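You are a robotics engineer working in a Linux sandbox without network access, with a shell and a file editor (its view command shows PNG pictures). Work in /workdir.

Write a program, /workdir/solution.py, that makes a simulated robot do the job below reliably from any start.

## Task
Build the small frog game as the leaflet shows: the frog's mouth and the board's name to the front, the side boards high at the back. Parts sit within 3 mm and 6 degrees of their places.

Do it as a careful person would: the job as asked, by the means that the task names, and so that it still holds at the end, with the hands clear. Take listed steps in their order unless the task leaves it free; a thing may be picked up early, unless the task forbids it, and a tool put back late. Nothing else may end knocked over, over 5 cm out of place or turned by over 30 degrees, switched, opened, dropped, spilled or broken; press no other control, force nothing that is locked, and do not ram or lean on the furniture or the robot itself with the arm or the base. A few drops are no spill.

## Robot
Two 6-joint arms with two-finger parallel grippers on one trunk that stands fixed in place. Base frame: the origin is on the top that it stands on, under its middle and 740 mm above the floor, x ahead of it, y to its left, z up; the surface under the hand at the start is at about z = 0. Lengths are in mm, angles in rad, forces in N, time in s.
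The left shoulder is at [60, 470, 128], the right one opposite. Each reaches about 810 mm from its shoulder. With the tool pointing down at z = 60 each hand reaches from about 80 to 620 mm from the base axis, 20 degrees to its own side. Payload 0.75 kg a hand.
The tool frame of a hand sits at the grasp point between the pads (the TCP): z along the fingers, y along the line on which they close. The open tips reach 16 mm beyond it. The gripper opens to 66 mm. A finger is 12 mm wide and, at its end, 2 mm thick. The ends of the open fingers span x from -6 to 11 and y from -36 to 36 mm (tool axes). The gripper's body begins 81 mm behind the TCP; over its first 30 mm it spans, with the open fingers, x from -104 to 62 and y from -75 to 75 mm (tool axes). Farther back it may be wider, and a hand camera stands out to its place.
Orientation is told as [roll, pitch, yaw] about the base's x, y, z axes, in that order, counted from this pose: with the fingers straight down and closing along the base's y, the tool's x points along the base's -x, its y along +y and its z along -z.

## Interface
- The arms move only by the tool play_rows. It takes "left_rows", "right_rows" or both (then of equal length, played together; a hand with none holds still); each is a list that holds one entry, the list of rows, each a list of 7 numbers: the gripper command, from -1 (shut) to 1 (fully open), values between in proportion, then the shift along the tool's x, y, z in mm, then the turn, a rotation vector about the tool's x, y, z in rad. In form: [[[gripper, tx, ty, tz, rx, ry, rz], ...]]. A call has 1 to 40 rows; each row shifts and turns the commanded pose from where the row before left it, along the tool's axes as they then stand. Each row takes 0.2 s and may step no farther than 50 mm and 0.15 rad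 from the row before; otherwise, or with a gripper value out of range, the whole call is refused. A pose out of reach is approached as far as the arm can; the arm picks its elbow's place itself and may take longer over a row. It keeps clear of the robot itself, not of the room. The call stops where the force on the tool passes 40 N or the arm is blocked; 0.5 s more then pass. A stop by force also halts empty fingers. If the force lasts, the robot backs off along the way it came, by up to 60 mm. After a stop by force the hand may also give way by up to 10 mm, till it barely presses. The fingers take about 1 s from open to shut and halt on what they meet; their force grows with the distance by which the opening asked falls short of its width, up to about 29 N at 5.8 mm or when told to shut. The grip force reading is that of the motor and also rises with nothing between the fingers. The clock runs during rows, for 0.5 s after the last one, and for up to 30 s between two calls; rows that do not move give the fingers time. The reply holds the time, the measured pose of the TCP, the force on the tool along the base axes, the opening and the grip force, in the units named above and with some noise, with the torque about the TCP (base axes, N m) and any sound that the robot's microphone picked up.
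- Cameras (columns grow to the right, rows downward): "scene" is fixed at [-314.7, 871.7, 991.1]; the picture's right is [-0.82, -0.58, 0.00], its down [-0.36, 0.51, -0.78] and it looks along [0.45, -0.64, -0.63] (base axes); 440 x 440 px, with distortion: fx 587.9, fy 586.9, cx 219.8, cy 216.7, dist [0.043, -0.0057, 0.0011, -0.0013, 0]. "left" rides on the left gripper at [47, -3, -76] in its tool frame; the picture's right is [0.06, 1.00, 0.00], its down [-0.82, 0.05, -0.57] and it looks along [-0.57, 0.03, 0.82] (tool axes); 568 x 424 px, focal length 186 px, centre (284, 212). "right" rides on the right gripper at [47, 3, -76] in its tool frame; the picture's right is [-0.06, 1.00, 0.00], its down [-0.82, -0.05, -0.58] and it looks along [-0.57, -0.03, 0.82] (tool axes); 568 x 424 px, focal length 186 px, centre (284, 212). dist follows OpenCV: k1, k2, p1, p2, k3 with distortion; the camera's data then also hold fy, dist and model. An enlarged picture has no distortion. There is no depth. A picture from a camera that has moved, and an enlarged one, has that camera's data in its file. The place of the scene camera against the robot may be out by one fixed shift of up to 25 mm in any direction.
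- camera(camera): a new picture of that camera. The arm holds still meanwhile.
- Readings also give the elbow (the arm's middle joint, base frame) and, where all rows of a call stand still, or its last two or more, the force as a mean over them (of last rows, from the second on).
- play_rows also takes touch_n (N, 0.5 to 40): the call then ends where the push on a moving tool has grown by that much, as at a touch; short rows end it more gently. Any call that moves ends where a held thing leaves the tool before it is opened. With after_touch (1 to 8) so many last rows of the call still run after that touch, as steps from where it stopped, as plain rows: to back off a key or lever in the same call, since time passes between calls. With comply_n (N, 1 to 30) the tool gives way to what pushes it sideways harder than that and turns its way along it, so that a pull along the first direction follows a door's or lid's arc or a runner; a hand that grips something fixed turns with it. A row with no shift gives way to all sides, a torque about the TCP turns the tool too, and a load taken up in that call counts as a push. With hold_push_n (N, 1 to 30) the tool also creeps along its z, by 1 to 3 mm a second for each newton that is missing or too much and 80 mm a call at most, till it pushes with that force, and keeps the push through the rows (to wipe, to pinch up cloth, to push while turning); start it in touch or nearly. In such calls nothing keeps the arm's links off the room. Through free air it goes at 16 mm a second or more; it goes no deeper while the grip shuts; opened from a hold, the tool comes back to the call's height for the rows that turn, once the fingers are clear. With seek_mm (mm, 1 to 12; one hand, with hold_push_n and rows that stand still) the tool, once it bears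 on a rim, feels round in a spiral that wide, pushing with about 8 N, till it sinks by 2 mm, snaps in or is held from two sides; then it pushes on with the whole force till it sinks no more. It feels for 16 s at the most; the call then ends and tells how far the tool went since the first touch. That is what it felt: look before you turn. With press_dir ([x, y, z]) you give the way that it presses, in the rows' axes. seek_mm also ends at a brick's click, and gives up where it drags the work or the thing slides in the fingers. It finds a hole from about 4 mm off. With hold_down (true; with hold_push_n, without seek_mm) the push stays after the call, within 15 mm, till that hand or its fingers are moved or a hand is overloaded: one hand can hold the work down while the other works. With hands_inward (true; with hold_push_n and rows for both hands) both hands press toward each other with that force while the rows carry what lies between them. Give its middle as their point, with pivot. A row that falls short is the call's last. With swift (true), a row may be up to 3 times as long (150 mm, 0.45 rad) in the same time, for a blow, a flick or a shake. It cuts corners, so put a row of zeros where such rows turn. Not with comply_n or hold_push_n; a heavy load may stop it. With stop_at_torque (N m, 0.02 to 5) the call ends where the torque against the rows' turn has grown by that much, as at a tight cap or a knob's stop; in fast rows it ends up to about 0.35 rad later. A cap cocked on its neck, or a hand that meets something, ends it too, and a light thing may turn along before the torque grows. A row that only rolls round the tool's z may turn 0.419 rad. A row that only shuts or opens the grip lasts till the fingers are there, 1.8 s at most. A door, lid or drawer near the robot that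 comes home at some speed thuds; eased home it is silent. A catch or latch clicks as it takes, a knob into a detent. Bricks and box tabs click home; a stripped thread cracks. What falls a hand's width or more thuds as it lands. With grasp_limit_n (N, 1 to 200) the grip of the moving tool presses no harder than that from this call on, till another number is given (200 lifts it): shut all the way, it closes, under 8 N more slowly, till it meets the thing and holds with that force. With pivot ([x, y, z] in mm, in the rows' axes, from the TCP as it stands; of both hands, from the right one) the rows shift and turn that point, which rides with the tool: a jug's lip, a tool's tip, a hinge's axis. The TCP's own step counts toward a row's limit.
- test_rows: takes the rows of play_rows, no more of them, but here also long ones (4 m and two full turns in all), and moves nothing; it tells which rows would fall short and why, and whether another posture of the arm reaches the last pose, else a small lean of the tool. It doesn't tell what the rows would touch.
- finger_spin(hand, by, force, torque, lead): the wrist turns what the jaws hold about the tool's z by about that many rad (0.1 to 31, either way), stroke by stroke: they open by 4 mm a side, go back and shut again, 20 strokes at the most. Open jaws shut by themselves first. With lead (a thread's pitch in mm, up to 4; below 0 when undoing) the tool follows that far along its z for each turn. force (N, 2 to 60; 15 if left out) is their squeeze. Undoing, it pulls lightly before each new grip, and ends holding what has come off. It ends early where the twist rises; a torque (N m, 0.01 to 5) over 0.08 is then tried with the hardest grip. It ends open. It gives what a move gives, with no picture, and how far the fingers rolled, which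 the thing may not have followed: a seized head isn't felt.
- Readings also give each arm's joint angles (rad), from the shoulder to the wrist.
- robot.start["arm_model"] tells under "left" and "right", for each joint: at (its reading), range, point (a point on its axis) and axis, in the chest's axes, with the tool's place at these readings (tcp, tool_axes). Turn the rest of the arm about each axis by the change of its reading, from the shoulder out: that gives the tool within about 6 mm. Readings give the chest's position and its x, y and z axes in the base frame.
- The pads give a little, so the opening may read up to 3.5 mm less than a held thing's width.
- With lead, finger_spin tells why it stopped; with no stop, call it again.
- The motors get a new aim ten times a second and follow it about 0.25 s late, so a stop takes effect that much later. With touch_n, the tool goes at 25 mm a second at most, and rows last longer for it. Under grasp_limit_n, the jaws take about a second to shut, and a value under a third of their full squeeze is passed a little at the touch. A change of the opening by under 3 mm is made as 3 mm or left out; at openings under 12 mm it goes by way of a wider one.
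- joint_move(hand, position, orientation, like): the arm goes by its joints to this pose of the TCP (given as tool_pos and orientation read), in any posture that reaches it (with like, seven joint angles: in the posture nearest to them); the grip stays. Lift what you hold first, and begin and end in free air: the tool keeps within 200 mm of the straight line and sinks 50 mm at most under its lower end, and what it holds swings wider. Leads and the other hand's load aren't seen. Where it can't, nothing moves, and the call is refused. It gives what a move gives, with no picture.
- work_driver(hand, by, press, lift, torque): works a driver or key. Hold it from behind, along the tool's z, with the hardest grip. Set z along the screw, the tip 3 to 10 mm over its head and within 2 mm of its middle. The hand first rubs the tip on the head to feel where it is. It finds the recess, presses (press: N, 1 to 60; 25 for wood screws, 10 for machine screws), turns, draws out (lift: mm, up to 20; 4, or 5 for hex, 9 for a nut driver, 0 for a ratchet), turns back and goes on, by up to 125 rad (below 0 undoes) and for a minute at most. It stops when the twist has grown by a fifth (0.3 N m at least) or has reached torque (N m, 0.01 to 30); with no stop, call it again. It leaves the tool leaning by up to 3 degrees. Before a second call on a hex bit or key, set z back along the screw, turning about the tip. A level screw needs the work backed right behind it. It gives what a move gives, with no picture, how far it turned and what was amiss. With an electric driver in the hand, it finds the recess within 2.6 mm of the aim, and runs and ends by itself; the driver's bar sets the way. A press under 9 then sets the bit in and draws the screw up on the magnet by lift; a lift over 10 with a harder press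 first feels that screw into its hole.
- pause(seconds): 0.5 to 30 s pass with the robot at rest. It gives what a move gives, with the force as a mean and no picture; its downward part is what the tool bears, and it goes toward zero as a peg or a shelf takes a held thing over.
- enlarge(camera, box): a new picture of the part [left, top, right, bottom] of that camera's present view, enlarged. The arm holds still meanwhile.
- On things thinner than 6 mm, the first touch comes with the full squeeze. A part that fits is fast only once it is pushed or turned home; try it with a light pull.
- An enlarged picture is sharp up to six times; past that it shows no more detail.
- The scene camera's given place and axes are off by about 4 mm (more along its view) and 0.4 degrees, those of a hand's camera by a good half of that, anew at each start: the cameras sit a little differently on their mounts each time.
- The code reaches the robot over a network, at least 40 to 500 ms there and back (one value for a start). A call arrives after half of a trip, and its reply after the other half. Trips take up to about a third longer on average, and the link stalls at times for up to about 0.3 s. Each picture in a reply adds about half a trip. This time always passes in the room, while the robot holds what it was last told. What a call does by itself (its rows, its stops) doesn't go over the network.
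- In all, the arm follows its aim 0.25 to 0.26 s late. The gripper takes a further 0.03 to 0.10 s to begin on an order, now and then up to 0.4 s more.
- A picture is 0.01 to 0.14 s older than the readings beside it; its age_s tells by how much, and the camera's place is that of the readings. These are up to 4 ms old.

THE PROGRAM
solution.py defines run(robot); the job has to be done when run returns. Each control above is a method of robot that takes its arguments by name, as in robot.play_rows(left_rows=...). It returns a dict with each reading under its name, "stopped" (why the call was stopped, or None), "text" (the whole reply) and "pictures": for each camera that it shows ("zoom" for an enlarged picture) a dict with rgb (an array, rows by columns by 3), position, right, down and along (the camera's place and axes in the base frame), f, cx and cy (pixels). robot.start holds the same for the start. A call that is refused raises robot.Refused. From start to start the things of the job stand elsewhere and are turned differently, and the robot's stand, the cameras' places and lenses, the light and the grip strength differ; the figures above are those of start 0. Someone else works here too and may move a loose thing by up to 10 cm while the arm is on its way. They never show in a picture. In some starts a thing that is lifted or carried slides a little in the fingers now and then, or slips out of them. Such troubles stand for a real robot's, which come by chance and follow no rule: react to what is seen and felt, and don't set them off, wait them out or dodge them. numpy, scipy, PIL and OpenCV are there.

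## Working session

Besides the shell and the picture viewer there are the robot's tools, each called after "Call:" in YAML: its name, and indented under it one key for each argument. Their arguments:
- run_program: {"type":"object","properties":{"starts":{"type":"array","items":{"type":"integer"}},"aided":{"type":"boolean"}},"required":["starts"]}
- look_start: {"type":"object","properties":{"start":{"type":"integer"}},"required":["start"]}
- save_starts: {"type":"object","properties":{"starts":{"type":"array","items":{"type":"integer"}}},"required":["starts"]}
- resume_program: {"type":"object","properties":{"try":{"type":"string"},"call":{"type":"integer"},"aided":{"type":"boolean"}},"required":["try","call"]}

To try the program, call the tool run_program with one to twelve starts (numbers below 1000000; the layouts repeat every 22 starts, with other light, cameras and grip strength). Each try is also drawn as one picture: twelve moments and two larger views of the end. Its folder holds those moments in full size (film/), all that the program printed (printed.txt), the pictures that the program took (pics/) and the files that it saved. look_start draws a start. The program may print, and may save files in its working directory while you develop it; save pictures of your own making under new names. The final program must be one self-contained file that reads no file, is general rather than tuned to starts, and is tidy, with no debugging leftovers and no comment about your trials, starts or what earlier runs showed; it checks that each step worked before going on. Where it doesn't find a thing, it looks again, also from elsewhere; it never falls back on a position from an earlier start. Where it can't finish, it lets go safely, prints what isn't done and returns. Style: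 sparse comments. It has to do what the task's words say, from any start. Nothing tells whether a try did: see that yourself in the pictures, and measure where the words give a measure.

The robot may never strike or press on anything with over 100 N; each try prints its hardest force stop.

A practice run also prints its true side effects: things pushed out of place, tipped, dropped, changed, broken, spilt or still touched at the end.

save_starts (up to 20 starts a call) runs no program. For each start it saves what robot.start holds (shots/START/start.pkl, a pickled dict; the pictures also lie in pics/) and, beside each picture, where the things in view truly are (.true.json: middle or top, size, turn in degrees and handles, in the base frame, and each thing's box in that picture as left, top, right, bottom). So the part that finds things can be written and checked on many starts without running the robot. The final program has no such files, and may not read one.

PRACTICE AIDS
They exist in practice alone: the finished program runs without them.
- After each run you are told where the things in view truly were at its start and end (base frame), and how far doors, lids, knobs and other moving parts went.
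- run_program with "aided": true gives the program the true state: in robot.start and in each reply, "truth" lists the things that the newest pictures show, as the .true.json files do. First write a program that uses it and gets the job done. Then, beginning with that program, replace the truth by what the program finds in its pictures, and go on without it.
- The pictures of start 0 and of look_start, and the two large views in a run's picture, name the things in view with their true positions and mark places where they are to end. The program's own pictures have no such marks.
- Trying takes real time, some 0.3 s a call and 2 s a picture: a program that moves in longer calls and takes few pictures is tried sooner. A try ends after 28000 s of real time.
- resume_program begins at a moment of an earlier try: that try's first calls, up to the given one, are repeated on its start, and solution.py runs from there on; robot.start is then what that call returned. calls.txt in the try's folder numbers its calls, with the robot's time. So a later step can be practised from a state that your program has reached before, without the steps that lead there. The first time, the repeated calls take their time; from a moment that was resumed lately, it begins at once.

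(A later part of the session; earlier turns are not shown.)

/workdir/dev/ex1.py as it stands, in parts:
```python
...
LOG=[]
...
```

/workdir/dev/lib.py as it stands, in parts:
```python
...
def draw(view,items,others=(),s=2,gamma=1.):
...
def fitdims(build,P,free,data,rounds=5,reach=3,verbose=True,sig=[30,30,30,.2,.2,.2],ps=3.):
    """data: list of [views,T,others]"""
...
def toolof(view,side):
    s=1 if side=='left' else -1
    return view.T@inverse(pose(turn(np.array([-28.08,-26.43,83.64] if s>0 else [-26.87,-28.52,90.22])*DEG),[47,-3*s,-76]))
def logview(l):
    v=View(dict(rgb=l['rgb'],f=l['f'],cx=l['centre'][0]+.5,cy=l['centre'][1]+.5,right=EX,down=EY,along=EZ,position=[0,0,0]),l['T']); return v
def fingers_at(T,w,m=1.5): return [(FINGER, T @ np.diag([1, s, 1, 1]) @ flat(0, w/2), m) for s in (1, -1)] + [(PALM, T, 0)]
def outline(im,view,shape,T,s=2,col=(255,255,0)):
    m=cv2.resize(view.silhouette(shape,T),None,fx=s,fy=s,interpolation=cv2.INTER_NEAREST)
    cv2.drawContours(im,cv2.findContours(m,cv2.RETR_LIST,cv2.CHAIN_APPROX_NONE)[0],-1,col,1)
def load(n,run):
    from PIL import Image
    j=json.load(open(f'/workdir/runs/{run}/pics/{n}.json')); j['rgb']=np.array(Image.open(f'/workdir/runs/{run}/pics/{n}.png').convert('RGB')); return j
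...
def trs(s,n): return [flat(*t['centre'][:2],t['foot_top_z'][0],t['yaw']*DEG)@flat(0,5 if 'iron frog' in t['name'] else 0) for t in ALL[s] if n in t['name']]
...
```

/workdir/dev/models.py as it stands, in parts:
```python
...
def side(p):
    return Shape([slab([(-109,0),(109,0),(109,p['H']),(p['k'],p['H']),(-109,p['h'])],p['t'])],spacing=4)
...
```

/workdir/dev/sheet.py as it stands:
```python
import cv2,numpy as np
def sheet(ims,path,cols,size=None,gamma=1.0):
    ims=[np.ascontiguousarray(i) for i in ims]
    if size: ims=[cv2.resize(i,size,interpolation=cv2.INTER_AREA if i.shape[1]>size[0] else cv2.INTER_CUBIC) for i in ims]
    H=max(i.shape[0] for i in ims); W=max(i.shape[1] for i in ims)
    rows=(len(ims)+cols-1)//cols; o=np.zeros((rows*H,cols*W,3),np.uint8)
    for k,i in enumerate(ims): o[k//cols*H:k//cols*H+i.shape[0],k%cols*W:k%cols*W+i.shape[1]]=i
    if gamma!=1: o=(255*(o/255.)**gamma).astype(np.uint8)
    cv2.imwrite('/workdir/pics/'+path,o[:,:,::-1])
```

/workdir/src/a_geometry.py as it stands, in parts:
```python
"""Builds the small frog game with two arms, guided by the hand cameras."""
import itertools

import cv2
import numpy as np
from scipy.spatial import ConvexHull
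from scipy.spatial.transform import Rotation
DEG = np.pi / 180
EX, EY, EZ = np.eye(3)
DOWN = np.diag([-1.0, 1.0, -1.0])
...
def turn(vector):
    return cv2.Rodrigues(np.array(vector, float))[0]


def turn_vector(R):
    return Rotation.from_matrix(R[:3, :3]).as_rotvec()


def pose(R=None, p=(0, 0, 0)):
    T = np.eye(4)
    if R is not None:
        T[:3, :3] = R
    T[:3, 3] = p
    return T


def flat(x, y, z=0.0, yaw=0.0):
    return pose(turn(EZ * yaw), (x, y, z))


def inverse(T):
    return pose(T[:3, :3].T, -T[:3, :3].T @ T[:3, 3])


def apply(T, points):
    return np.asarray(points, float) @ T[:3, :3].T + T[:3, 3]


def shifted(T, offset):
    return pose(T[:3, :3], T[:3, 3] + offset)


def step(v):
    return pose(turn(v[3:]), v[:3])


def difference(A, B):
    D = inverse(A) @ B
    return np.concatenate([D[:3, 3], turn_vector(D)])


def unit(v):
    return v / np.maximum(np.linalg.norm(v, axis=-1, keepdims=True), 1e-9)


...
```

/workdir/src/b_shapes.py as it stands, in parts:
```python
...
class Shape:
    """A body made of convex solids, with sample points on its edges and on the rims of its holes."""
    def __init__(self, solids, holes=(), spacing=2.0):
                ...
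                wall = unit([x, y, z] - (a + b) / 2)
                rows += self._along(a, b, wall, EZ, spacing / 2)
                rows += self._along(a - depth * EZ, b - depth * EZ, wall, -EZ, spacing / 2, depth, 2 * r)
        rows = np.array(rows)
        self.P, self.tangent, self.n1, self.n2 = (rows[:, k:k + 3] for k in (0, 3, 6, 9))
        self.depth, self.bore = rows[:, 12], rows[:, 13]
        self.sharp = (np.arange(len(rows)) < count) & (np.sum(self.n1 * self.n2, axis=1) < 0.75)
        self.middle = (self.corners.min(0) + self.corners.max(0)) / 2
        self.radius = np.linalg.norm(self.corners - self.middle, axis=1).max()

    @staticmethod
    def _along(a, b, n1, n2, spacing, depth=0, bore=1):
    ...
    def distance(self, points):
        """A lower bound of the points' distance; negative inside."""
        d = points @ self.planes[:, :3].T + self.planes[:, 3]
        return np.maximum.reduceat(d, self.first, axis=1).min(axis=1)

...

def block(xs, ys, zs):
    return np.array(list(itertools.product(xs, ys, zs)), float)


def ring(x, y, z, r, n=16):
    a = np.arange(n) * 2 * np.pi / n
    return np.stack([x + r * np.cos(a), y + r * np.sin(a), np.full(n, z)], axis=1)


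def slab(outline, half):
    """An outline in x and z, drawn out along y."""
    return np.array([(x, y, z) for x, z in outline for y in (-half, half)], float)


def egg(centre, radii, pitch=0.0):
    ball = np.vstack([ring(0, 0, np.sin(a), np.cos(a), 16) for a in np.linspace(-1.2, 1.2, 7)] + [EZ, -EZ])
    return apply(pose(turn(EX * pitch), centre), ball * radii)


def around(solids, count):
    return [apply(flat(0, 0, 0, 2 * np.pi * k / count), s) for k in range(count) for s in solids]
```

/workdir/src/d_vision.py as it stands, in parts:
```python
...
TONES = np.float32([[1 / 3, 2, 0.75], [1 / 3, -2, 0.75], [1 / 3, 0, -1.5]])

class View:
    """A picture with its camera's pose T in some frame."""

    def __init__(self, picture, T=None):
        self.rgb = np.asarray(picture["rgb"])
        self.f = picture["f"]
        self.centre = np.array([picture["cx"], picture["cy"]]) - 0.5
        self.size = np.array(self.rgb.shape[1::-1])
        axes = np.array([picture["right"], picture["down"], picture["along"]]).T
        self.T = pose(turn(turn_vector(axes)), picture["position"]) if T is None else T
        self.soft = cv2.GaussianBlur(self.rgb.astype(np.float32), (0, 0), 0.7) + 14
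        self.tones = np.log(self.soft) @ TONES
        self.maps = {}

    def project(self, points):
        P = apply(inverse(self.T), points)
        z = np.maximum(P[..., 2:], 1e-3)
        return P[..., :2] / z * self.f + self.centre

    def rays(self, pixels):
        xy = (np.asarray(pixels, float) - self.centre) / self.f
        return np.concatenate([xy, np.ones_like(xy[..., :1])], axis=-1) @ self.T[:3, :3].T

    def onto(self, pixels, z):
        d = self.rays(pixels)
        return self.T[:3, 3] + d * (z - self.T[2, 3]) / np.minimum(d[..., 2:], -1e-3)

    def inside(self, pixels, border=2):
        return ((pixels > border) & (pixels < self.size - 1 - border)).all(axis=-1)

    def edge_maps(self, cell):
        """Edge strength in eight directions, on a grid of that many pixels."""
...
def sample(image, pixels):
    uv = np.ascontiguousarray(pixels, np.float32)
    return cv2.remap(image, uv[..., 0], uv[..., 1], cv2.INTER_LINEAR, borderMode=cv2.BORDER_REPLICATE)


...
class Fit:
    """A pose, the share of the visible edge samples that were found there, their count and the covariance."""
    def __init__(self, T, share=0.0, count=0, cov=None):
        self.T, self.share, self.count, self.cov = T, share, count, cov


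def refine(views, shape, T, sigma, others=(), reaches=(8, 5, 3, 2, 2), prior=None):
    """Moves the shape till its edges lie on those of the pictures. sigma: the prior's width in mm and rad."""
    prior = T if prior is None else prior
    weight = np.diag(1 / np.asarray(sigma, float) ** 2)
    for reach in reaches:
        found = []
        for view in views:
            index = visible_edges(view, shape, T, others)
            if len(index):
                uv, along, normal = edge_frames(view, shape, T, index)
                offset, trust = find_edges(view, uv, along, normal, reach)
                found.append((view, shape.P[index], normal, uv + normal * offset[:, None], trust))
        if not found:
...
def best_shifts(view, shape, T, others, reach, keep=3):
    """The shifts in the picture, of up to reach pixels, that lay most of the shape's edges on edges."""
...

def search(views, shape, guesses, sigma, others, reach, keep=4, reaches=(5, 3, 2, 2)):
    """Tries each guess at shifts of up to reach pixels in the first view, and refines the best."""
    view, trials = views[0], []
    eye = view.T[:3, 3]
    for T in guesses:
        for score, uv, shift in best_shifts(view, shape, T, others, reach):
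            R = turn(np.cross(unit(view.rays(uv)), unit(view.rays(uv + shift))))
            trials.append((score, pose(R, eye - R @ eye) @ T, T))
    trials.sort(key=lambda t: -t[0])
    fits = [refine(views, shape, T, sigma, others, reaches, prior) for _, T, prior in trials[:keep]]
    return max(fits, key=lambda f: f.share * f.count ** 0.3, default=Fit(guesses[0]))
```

View /workdir/pics/a.png

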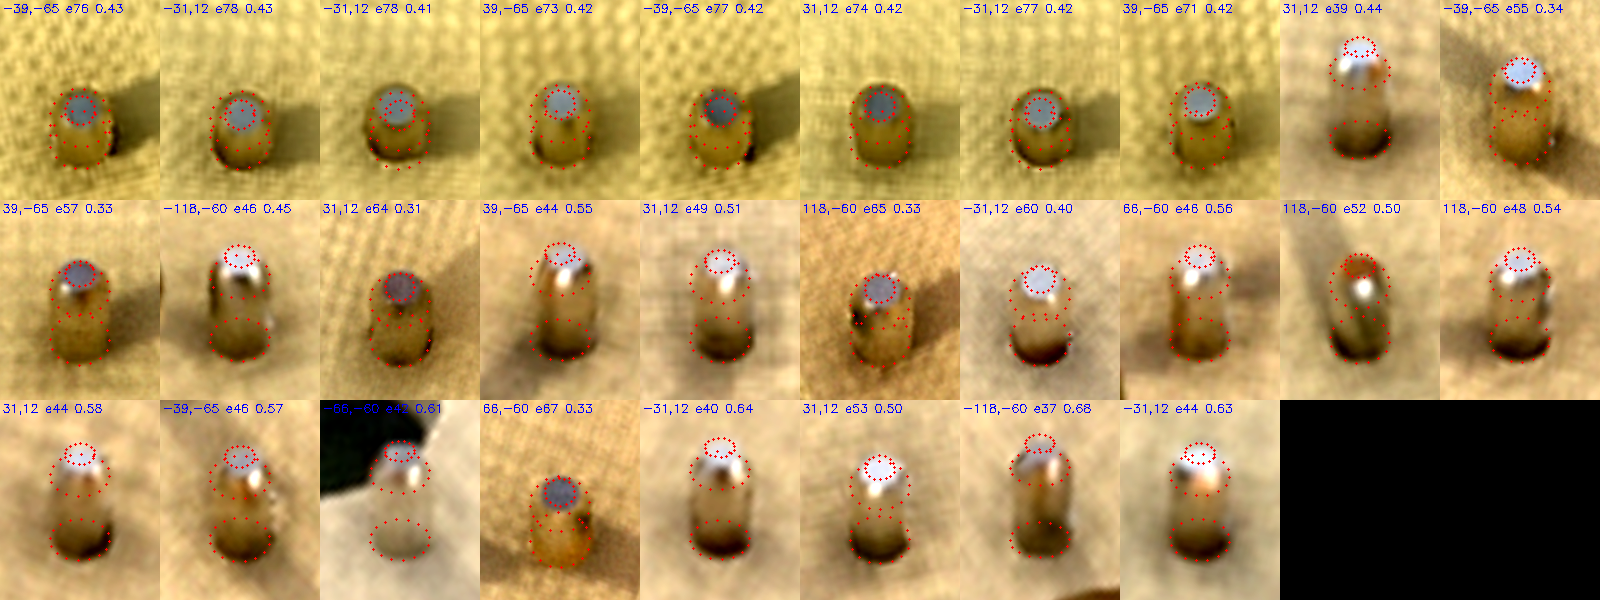

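```bash
cd /workdir; cat > /tmp/g.py <<'EOF'
import sys; sys.path.insert(0,'dev')
from lib import *
exec(open('dev/models.py').read())
V=pickle.load(open('runs/005_start6/views.pkl','rb')); LOG=pickle.load(open('runs/008_start0/log.pkl','rb'))
N=trs(6,'name')[0]; SD=trs(6,'side'); H=trs(6,'holder')[0]
print([np.round(difference(N,T),2) for T in SD+[H]])
def name(p):
    u=np.linspace(-1,1,25); return Shape([slab([(-134,0),(134,0)]+list(zip(134*u,p['H']-(p['H']-p['h'])*((1-p['k']*.1)*u**2+p['k']*.1*u**4))),p['t'])],spacing=4)
HOLDER=Shape([block((-60,60),(-62,62),(0,6))]+[block((-60,60),(y+s*3.6,y+s*11),(6,20)) for y in (-48,0,48) for s in (1,-1)],spacing=4)
Hh=H@flat(0,0,0,np.pi/2)
Pn=dict(H=108,h=68,k=0,t=3); Ps=dict(H=68,h=40,k=80,t=3); Sn,Ss=name(Pn),side(Ps); dn,ds,ims=[],[],[]
for t,z,r in V:
    if t in('boards','wooden board holder'):
        v=View(z); fg=fingers_at(toolof(v,'left'),66,2) if t=='boards' else []
        ALLB=Shape([apply(inverse(N)@T,s) for S,T in ((Sn,N),(Ss,SD[0]),(Ss,SD[1])) for s in S.solids],spacing=4)
        f=search([v],ALLB,[shifted(N,[0,0,c])@flat(0,0,0,a) for c in (-10,0,10) for a in (-.06,-.03,0,.03,.06)],[20,20,20,.1,.1,.1],fg,60,8,(12,8,6,4,3,2)); print(round(f.share,2))
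        D=f.T@inverse(N); it=[(Sn,D@N),(Ss,D@SD[0]),(Ss,D@SD[1])]
        for k,(S,T) in enumerate(it):
            oth=fg+[(a,b,1) for j,(a,b) in enumerate(it) if j!=k]+[(HOLDER,D@Hh,1)]; (ds if k else dn).append([[v],refine([v],S,T,[3,3,3,.03,.03,.03],oth).T,oth])
for i in (40,41):
    l=LOG[i]; v=logview(l); oth=fingers_at(l['tool'],l['width'],2)+fingers_at(l['other'],l['ow'],2)
    f=search([v],Sn,[l['fit']@flat(0,0,0,a) for a in (-.05,0,.05)],[20,20,20,.1,.1,.1],oth,60,8,(12,8,6,4,3,2)); print(f.share,difference(l['fit'],f.T)); dn.append([[v],f.T,oth])
fitdims(name,Pn,['h','k','t'],dn,4,6); Sn=fitdims(name,Pn,['H','h','k','t'],dn,4,3)
fitdims(side,Ps,['h','k','t'],ds,4,6,ps=10); Ss=fitdims(side,Ps,['H','h','k','t'],ds,6,3,ps=10)
for k in range(5):
    v=dn[k][0][0]; im=draw(v,[(Sn,dn[k][1])],dn[k][2],s=1)
    for d in ds[2*k:2*k+2]:
        im2=draw(v,[(Ss,d[1])],d[2],s=1); m=(im2!=v.rgb).any(2); im[m]=im2[m]
    if k==0:
        for sol in HOLDER.solids: outline(im,v,Shape([sol],spacing=50),dn[k][1]@inverse(N)@Hh,1)
    ims.append(im)
ims.append(draw(dn[-1][0][0],[(Sn,dn[-1][1])],dn[-1][2],s=1))
sheet(ims,'a.png',3)
EOF
python /tmp/g.py
```

```text
[array([ -0.6 , -47.38,   0.  ,   0.  ,   0.  ,   0.  ]), array([ -0.35, -95.88,   0.  ,   0.  ,   0.  ,   0.  ]), array([ -0.6 , -47.38,  -6.  ,  -0.  ,  -0.  ,  -1.57])]
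0.79
0.76
0.81
0.84
0.72
0.91783386 [ 1.12  3.05 -0.66  0.01  0.    0.04]
0.9633611 [ 0.81  5.12 -0.86  0.02  0.01  0.  ]
share [0.91 0.98 1.  ] h=66.40(0.43) k=0.13(0.19) t=2.88(0.04)
share [0.92 0.98 1.  ] H=106.53(1.12) h=65.35(0.82) k=0.08(0.19) t=2.88(0.04)
share [0.91 0.98 0.99] h=35.51(0.61) k=77.34(1.64) t=2.93(0.03)
share [0.94 0.97 1.  ] H=64.92(1.47) h=32.89(1.13) k=78.33(1.38) t=2.90(0.03)
```

View /workdir/pics/a.png

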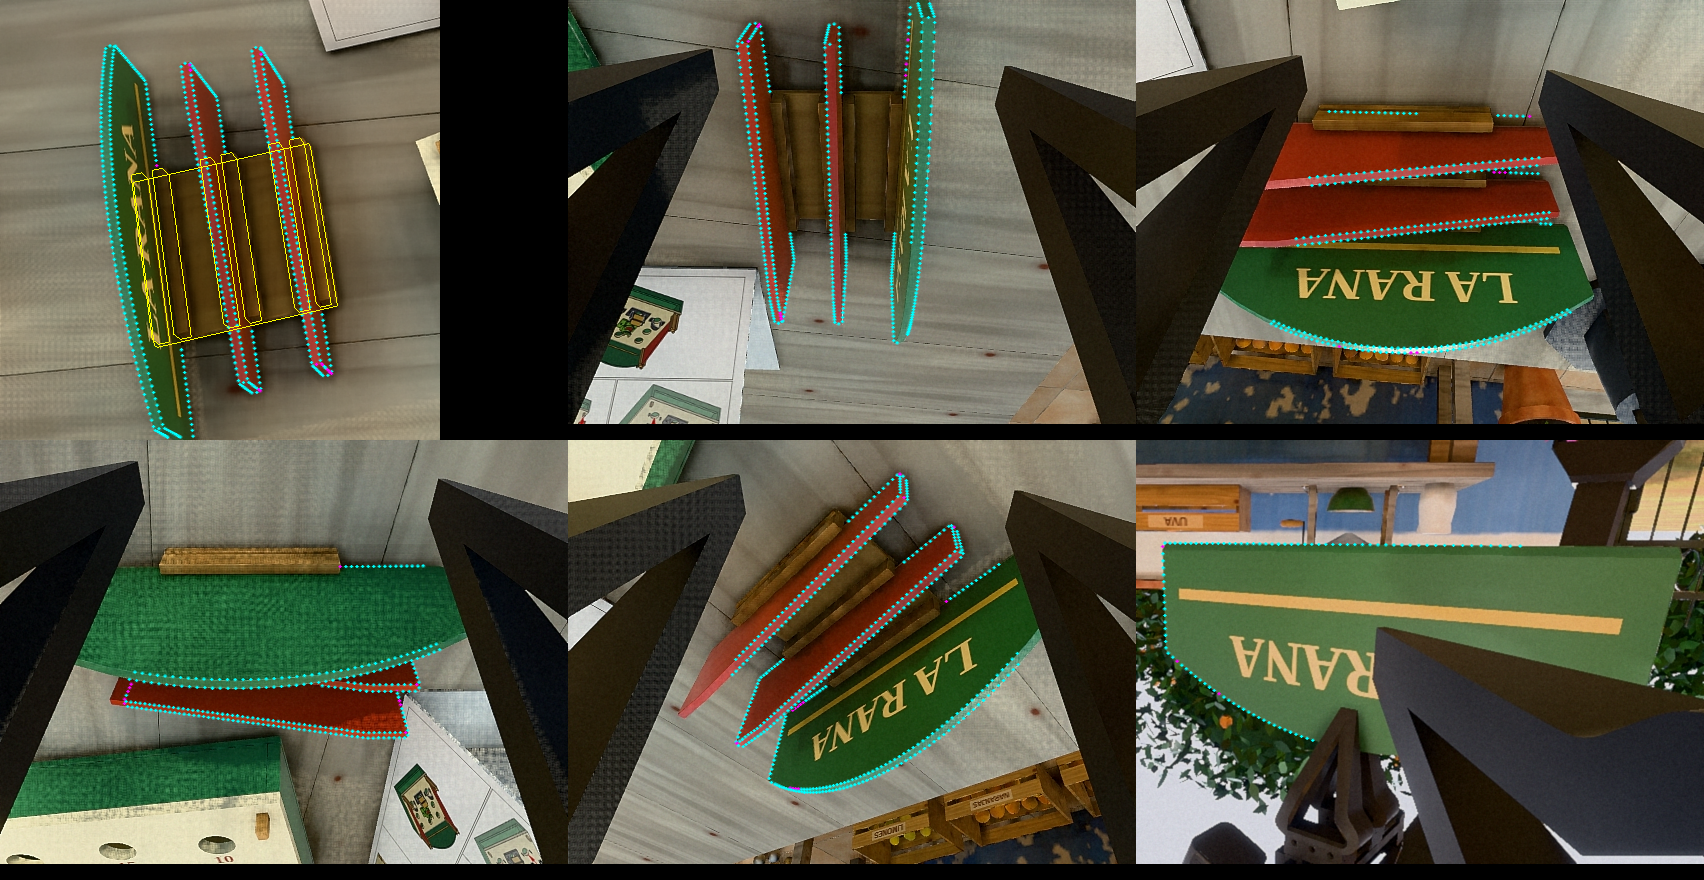

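```bash
cd /workdir && cat > /tmp/g.py <<'EOF'
import sys; sys.path.insert(0,'dev')
from lib import *
LOG=pickle.load(open('runs/008_start0/log.pkl','rb'))
u=np.linspace(-1,1,25); Sn=Shape([slab([(-134,0),(134,0)]+list(zip(134*u,108-41.5*u*u)),3)],spacing=4)
ims=[]
for i in (40,41):
    l=LOG[i]; v=logview(l); f=search([v],Sn,[l['fit']@flat(0,0,0,a) for a in (-.05,0,.05)],[20,20,20,.1,.1,.1],[],60,8,(12,8,6,4,3,2))
    g=np.mgrid[:480,:1200].astype(float); P=np.stack([g[1]/4-150,np.full_like(g[0],-3),115-g[0]/4],-1); im=sample(v.rgb,v.project(apply(f.T,P)))
    m=(im[...,0].astype(int)-im[...,1]>10)&(im[...,0]>170); m[:280]=0; m[380:]=0; m[:,:90]=0; m[:,1110:]=0; ys,xs=np.nonzero(m); print(f.share,xs.min()/4-150,xs.max()/4-150,115-np.percentile(ys,[1,99])/4)
    ims.append(im[::2,::2])
exec(open('dev/models.py').read())
for n,b,P,idx in (('stand',stand,dict(a=25.2,b=30.8,w=11,s=3.75,S=7,t=5,z=29.4,z2=38,H=42.4,W=23,R=17,x=39,r=3.45),(14,16,17,18,19)),('bridge',bridge,dict(z=18,ri=17.6,ro=20.5,w=9,t=5,x=26,r=3.45),(26,28,29,30,31)),('post',post,dict(g=3.6,G=5.6,c=8,C=6,h=66,h2=66,w=13),(32,34,35,36,37)),('wheel',wheel,dict(r=2.9,l=23.1,R=20.2,t=.85),(20,22,23,24,25))):
    S=b(P); data=[]
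    for i in idx:
        l=LOG[i]; v=logview(l); T=l['fit']; oth=fingers_at(l['tool'],l['width'],1)+(fingers_at(l['other'],l['ow'],2)[:2] if 'other' in l else [])
        f=search([v],S,[T@step([0,0,c,a,e,d]) for c in (-4,0,4) for a in (-.06,0,.06) for e in (-.06,0,.06) for d in (-.04,0,.04)],[10,10,10,.1,.1,.1],oth,50,10,(8,6,4,3,2)); print(n,i,round(f.share,2),f.count,difference(T,f.T)); data.append([[v],f.T,oth])
    fitdims(b,P,list(P),[d for d in data],4,3,ps=.5)
sheet(ims,'a.png',2)
EOF
python /tmp/g.py
```

```text
0.6603221 -120.0 120.75 [33.   26.75]
0.7427041 -119.5 121.0 [33.25 27.  ]
stand 14 0.86 423 [-1.45 -7.    0.49  0.    0.    0.05]
stand 16 0.95 103 [ 0.9  -3.72 -1.9   0.1  -0.02  0.01]
stand 17 0.73 292 [-0.59 -3.16 -2.    0.02 -0.    0.01]
stand 18 0.82 112 [-0.2  -4.98 -2.93  0.   -0.    0.04]
stand 19 0.8 221 [-0.3  -3.62 -0.3  -0.   -0.01  0.01]
share [0.85 0.9  0.95] a=25.16(0.04) b=30.95(0.04) w=10.82(0.04) s=3.77(0.08) S=7.05(0.09) t=5.77(0.06) z=29.45(0.25) z2=38.26(0.27) H=42.76(0.11) W=22.96(0.03) R=17.14(0.03) x=39.03(0.07) r=3.63(0.05)
bridge 26 0.9 136 [-3.   -4.05 -1.22 -0.   -0.01  0.04]
bridge 28 0.96 70 [-3.37  0.    0.56 -0.04 -0.03  0.02]
bridge 29 0.83 85 [-2.22 -1.48 -1.38 -0.03 -0.    0.03]
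bridge 30 0.97 119 [-3.98 -3.   -1.18 -0.    0.    0.01]
bridge 31 0.89 167 [-3.85 -2.08  1.4  -0.04 -0.    0.01]
share [0.89 0.89 0.99] z=18.07(0.16) ri=17.58(0.06) ro=20.56(0.08) w=8.94(0.03) t=5.77(0.13) x=26.07(0.05) r=3.60(0.03)
post 32 0.94 210 [ 2.66 -3.69  0.27 -0.    0.    0.04]
post 34 0.97 171 [ 2.48  0.27 -0.31 -0.02 -0.    0.  ]
post 35 0.95 155 [ 0.43 -0.56 -1.87 -0.02  0.04 -0.04]
post 36 0.69 140 [11.37 -9.39 -1.29 -0.03  0.01 -0.02]
post 37 0.88 110 [-0.48 -0.73 -1.28 -0.01  0.05  0.01]
share [0.67 0.94 0.96] g=3.71(0.03) G=5.67(0.03) c=8.10(0.05) C=6.05(0.03) h=66.03(0.18) h2=65.57(0.25) w=13.04(0.03)
wheel 20 0.87 227 [-5.9  -1.61 -0.46  0.   -0.01  0.04]
wheel 22 0.69 190 [-5.53 -1.67  0.72  0.01 -0.    0.01]
wheel 23 0.77 141 [ 0.62 -0.84  0.79 -0.01  0.02  0.01]
wheel 24 0.81 145 [-5.03  4.48 -0.53 -0.02 -0.06  0.  ]
wheel 25 0.83 181 [-4.94 -0.44 -0.25 -0.04 -0.03  0.03]
share [0.77 0.8  0.87] r=2.87(0.03) l=23.07(0.04) R=20.04(0.04) t=1.03(0.02)
```

```bash
cd /workdir && python - <<'EOF'
s=open('src/a_geometry.py').read()
s=s.replace('''import itertools

import cv2
import numpy as np
''','''import functools
import itertools

import cv2
import numpy as np
from scipy.sparse.csgraph import dijkstra
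''')
s=s.replace('''def step(v):''','''def backed(T, distance):
    return shifted(T, -distance * T[:3, 2])


def step(v):''')
s=s.replace('''def unit(v):''','''def adjoint(T):
    """Carries a small step in the frame T over to the frame that T is given in."""
    R = T[:3, :3]
    return np.block([[R, np.cross(T[:3, 3], R.T).T], [np.zeros((3, 3)), R]])


def spread(*sigma):
    return np.diag(np.square(sigma))


def unit(v):''')
open('src/a_geometry.py','w').write(s)

s=open('src/b_shapes.py').read()
s=s.replace('''        self.radius = np.linalg.norm(self.corners - self.middle, axis=1).max()
''','''        self.radius = np.linalg.norm(self.corners - self.middle, axis=1).max()
        self.skin = np.vstack([self.corners, self.P])
''')
s=s.replace('''def block(xs, ys, zs):''','''class Room:
    """The table and a set of obstacles, each a shape with its pose."""

    def __init__(self, items):
        self.items = [(shape, inverse(T), apply(T, shape.skin)) for shape, T in items]
        self.low = np.array([skin.min(0) for _, _, skin in self.items])
        self.high = np.array([skin.max(0) for _, _, skin in self.items])

    def clearance(self, shape, T, least=30.0, table=True):
        points, back = apply(T, shape.skin), inverse(T)
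        low, high = points.min(0), points.max(0)
        least = min(least, low[2]) if table else least
        near = max(least, 0)
        for i in np.flatnonzero(((self.low < high + near) & (self.high > low - near)).all(axis=1)):
            other, into, skin = self.items[i]
            least = min(least, other.distance(apply(into, points)).min(), shape.distance(apply(back, skin)).min())
        return least


def block(xs, ys, zs):''')
s=s.replace('''def slab(outline, half):''','''def drum(x, y, zs, r, n=8):
    return np.vstack([ring(x, y, z, r, n) for z in zs])


def slab(outline, half):''')
open('src/b_shapes.py','w').write(s)
EOF
cat > src/c_models.py <<'EOF'

# ------------------------------------------------------------------- parts
# Each part's origin is the middle of its underside; the box's is the middle of its top, its front toward -y.

BOX_TOP = 70.0
HOLES = [(s * 92, y) for s in (1, -1) for y in (75, 15, -60)] + [(0, 80), (0, -65)]
CORNERS = [(sx * 143, sy * 118) for sy in (1, -1) for sx in (1, -1)]
PINS = [(s * x, y) for s in (1, -1) for x, y in ((31, 12), (39, -65), (66, -60), (118, -60))]
FINGER_MIDDLE = 2.5


class Grasp:
    """The tool's pose T in a part's frame, the part's width there and the opening to come with."""

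    def __init__(self, T, width, opening, cost=0.0):
        self.T, self.width, self.opening, self.cost = T, width, opening, cost


class Kind:
    """shape is fitted to pictures, bulk is kept clear of; depth is how far above its seat the part engages."""

    def __init__(self, name, shape, bulk=None, turns=1, depth=0.0, holds=()):
        self.name, self.shape, self.turns, self.depth = name, shape, turns, depth
        self.bulk = Shape(shape.solids if bulk is None else bulk, spacing=9)
        self.ends = np.array([(x, 0, 0) for x in (shape.corners[:, 0].min(), shape.corners[:, 0].max())])
        self.grasps = []
        palm = Room([(PALM, np.eye(4))])
        for (place, width, opening, cost), flip, tilt in itertools.product(holds, (0, np.pi), TILTS):
            T = place @ flat(0, 0, 0, flip) @ pose(turn(EY * tilt) @ DOWN) @ flat(-FINGER_MIDDLE, 0)
            if palm.clearance(self.bulk, inverse(T), table=False) > 6:
                self.grasps.append(Grasp(T, width, opening, cost + (tilt / (30 * DEG)) ** 2))


TILTS = np.array([0, 15, -15, 28, -28, 40, -40]) * DEG
PALM_SOLIDS = [block((-34, 34), (-75, 75), (-77, -112)), block((-34, 34), (-34, 34), (-112, -230)),
               block((-114, -34), (-28, 28), (-96, -146)), block((34, 64), (-12, 12), (-80, -95))]
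PALM = Shape(PALM_SOLIDS, spacing=14)
LINK = Shape([block((-32, 32), (-32, 32), (-25, 310))], spacing=25)
FOOT = Shape([drum(0, 0, (0, 22), 102), drum(0, 0, (22, 80), 70), drum(0, 0, (80, 175), 55)], spacing=20)
POLE = Shape([drum(0, 0, (0, 38), 52), drum(0, 0, (38, 80), 37),
              np.vstack([ring(0, 0, 70, 21, 8), ring(-175, 0, 570, 21, 8)])], spacing=20)


@functools.cache
def hand(width):
    finger = np.vstack([block((-4, 10), (0, 2.5), (16,)), block((-29, 27), (2, 25), (-60, -77))])
    knuckle = np.vstack([block((0, 22), (2, 20), (-40,)), block((0, 33), (2, 25), (-52, -70))])
    return Shape([(s + (0, width / 2, 0)) * (1, side, 1) for s in (finger, knuckle) for side in (1, -1)]
                 + PALM_SOLIDS, spacing=12)


def make_box():
    tenon = np.vstack([block((-4.8, 4.8), (-4.8, 4.8), (0, 16)), block((-3.8, 3.8), (-3.8, 3.8), (18,))])
    tenons = [tenon + (x, y, 0) for x, y in CORNERS]
    top = Shape([block((-160.2, 160.2), (-135.2, 135.2), (-0.2, 0))] + tenons,
                [(x, y, 0, 16.7, 10) for x, y in HOLES], spacing=5)
    pins = [drum(x, y, (0, 12), 3, 4) for x, y in PINS]
    return Kind("box", top, [block((-160, 160), (-135, 135), (-BOX_TOP, 0))] + tenons + pins)


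def make_frog():
    plate = block((-39, 39), (-24, 24), (0, 5.8))
    tongue = drum(0, 0, (34, 34.2), 1, 20) * (15.5, 13.9, 1) + (0, -16.8, 0)
    solids = [plate, egg((0, 2, 23.7), (20.1, 25.2, 17.2), -0.49), tongue,
              egg((0, -17.9, 30), (18.4, 16, 5)), egg((0, -8.8, 47), (19.1, 18.8, 6.4), -0.73)]
    for s in (1, -1):
        solids += [egg((s * 11, -6.8, 55.1), (5, 5, 5)), egg((s * 18.1, 10.8, 14.6), (6.5, 13.9, 10.3), -0.32)]
    body = np.vstack([block((-24, 24), (-22, 26), (6, 24)), block((-19, 19), (-34,), (30,)),
                      block((-17, 17), (-25, 0), (61,))])
    return Kind("frog", Shape(solids, [(s * 31, 0, 5.8, 3.6, 5.8) for s in (1, -1)]), [plate, body],
                depth=12, holds=[(flat(0, -2, 29, np.pi / 2), 39, 66, 0)])


def make_stand():
    plate = block((-46, 46), (-23, 23), (0, 5.8))
    upright = [block((25.1, 30.9), (-10.9, 10.9), (5, 29.4))]
    for s in (1, -1):
        upright.append(np.vstack([block((25.1, 30.9), (s * 3.75, s * 10.9), (29.4, 38.2)),
                                  block((25.1, 30.9), (s * 7, s * 10.9), (42.7,))]))
    holes = [(0, 0, 5.8, 17.1, 5.8), (39, 0, 5.8, 3.6, 5.8), (-39, 0, 5.8, 3.6, 5.8)]
    return Kind("mill stand", Shape([plate] + around(upright, 2), holes),
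                [plate] + around([block((25, 31), (-11, 11), (5, 43))], 2),
                turns=2, depth=12, holds=[(flat(s * 28, 0, 35, np.pi / 2), 6, 30, 0) for s in (1, -1)])


def make_wheel():
    axle = drum(0, 0, (-36, 36), 2.9, 14)[:, [2, 0, 1]] + (0, 0, 15)
    paddles = block((-23.1, 23.1), (-20.1, 20.1), (-1, 1))
    shape = Shape([axle] + [apply(pose(turn(EX * s * np.pi / 4), (0, 0, 15)), paddles) for s in (1, -1)])
    return Kind("paddle wheel", shape, [block((-23, 23), (-15, 15), (0, 30)), block((-36, 36), (-3, 3), (12, 18))],
                turns=2, depth=25, holds=[(flat(0, 0, 22), 30, 52, 0)])


def make_bridge():
    a = np.linspace(0, np.pi, 13)
    arch = [slab([(r * np.cos(t), 18 + r * np.sin(t)) for t in a[i:i + 2] for r in (17.6, 20.5)], 9) for i in range(12)]
    leg = [block((17.6, 20.5), (-9, 9), (0, 18)), block((17.6, 33), (-9, 9), (0, 5.8))]
    shape = Shape(arch + around(leg, 2), [(s * 26, 0, 5.8, 3.6, 5.8) for s in (1, -1)])
    hoop = slab([(s * x, z) for s in (1, -1) for x, z in ((20.5, 0), (20.5, 27), (9, 38.5))], 9)
    return Kind("bridge", shape, [block((-33, 33), (-9, 9), (0, 6)), hoop],
                turns=2, depth=12, holds=[(flat(0, 0, 34), 18, 42, 0)])


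def make_post():
    pillar = np.vstack([block((3.7, 13), (3.7, 13), (0, 66)), block((5.7, 13), (5.7, 13), (70,))])
    core = np.vstack([block((-8, 8), (-8, 8), (0, 66)), block((-6, 6), (-6, 6), (70,))])
    return Kind("post", Shape(around([pillar], 4) + [core]), [block((-13, 13), (-13, 13), (0, 70))],
                turns=4, depth=18, holds=[(flat(0, 0, 54, a), 26, 50, 0) for a in (0, np.pi / 2)])


def make_board(name, top, balance, coarse=1):
    xs, zs = np.transpose(top)
    foot = [(xs[0], 0), (xs[-1], 0)]
    holds = [(flat(balance + d, 0, np.interp(balance + d, xs, zs) - 14), 6, 30, (d / 45) ** 2)
             for d in (0, 30, -30, 60, -60)]
    return Kind(name, Shape([slab(foot + top, 2.95)], spacing=4), [slab(foot + top[::coarse], 3)], depth=70, holds=holds)


BOX, FROG, STAND, WHEEL, BRIDGE, POST = make_box(), make_frog(), make_stand(), make_wheel(), make_bridge(), make_post()
NAME = make_board("name board", [(134 * u, 108 - 41.5 * u * u) for u in np.linspace(-1, 1, 25)], 0, coarse=4)
SIDE = make_board("side board", [(-109, 36), (78, 68), (109, 68)], 12)
BOARDS = (NAME, SIDE)
HOLDER = Kind("board holder", Shape([block((-60, 60), (-62, 62), (0, 20))], spacing=4))
LEAFLET = Kind("leaflet", Shape([np.array([(x, y, z) for x in (-210, 210)
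                                           for y, z in ((-96, 0), (38, 265), (96, 0))])], spacing=12))

# The leaflet's steps, each with its seats in the box's frame.
STEPS = [(FROG, [flat(0, 12)]), (STAND, [flat(0, -65)]), (WHEEL, [flat(0, -65, 17.3)]),
         (BRIDGE, [flat(x, -60) for x in (92, -92)]), (POST, [flat(x, y) for x, y in CORNERS]),
         (NAME, [flat(0, 118)]), (SIDE, [flat(x, 0, 0, np.pi / 2) for x in (143, -143)])]
EOF
python - <<'EOF'
s=open('/workdir/src/d_vision.py').read()
a=s.index("class View:"); b=s.index("    def project(")
s=s[:a]+'''class View:
    """A picture with its focal length, its centre and its camera's pose T."""

    def __init__(self, rgb, f, centre, T):
        self.rgb, self.f, self.centre, self.T = rgb, f, centre, T
        self.size = np.array(rgb.shape[1::-1])
        self.soft = cv2.GaussianBlur(rgb.astype(np.float32), (0, 0), 0.7) + 14
        self.tones = np.log(self.soft) @ TONES
        self.maps = {}

    @staticmethod
    def of(picture):
        axes = np.array([picture["right"], picture["down"], picture["along"]]).T
        return View(np.asarray(picture["rgb"]), picture["f"], np.array([picture["cx"], picture["cy"]]) - 0.5,
                    pose(turn(turn_vector(axes)), picture["position"]))

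    def coarse(self, point, grain):
        """The picture shrunk till a pixel is about that many mm wide at the point."""
        n = int(np.clip(grain * self.f / np.linalg.norm(point - self.T[:3, 3]), 1, 4))
        w, h = self.size // n
        rgb = cv2.resize(self.rgb[:h * n, :w * n], (w, h), interpolation=cv2.INTER_AREA)
        return self if n == 1 else View(rgb, self.f / n, (self.centre + 0.5) / n - 0.5, self.T)

'''+s[b:]
s=s.replace('''def refine(views, shape, T, sigma, others=(), reaches=(8, 5, 3, 2, 2), prior=None):
    """Moves the shape till its edges lie on those of the pictures. sigma: the prior's width in mm and rad."""
    prior = T if prior is None else prior
    weight = np.diag(1 / np.asarray(sigma, float) ** 2)
''','''def refine(views, shape, T, doubt, others, reaches, prior):
    """Moves the shape till its edges lie on those of the pictures; doubt is the prior's covariance."""
    weight = np.linalg.inv(doubt)
''')
a=s.index("def search(")
s=s[:a]+'''def search(views, shape, guesses, doubt, others, reach, keep=4, grain=0.7):
    """Tries each guess at shifts of up to reach mm in the first view, and refines the best, coarsely at first."""
    middle = apply(guesses[0], shape.middle)
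    rough = [view.coarse(middle, grain) for view in views]
    eye, trials = rough[0].T[:3, 3], []
    pixels = max(3, reach * rough[0].f / np.linalg.norm(middle - eye))
    for T in guesses:
        for score, uv, shift in best_shifts(rough[0], shape, T, others, pixels):
            R = turn(np.cross(unit(rough[0].rays(uv)), unit(rough[0].rays(uv + shift))))
            trials.append((score, pose(R, eye - R @ eye) @ T, T))
    trials.sort(key=lambda t: -t[0])
    fits = [(refine(rough, shape, T, doubt, others, (6, 4, 3, 2), prior), prior) for _, T, prior in trials[:keep]]
    fits.sort(key=lambda f: -f[0].merit)
    fits = [refine(views, shape, fit.T, doubt, others, (3, 2, 2), prior) for fit, prior in fits[:1 + keep // 3]]
    return max(fits, key=lambda f: f.merit, default=Fit(guesses[0]))
'''
s=s.replace('''        self.T, self.share, self.count, self.cov = T, share, count, cov
''','''        self.T, self.share, self.count, self.cov = T, share, count, cov
        self.merit = share * count ** 0.3
''')
open('/workdir/src/d_vision.py','w').write(s)
EOF
```

```text
(no output)
```

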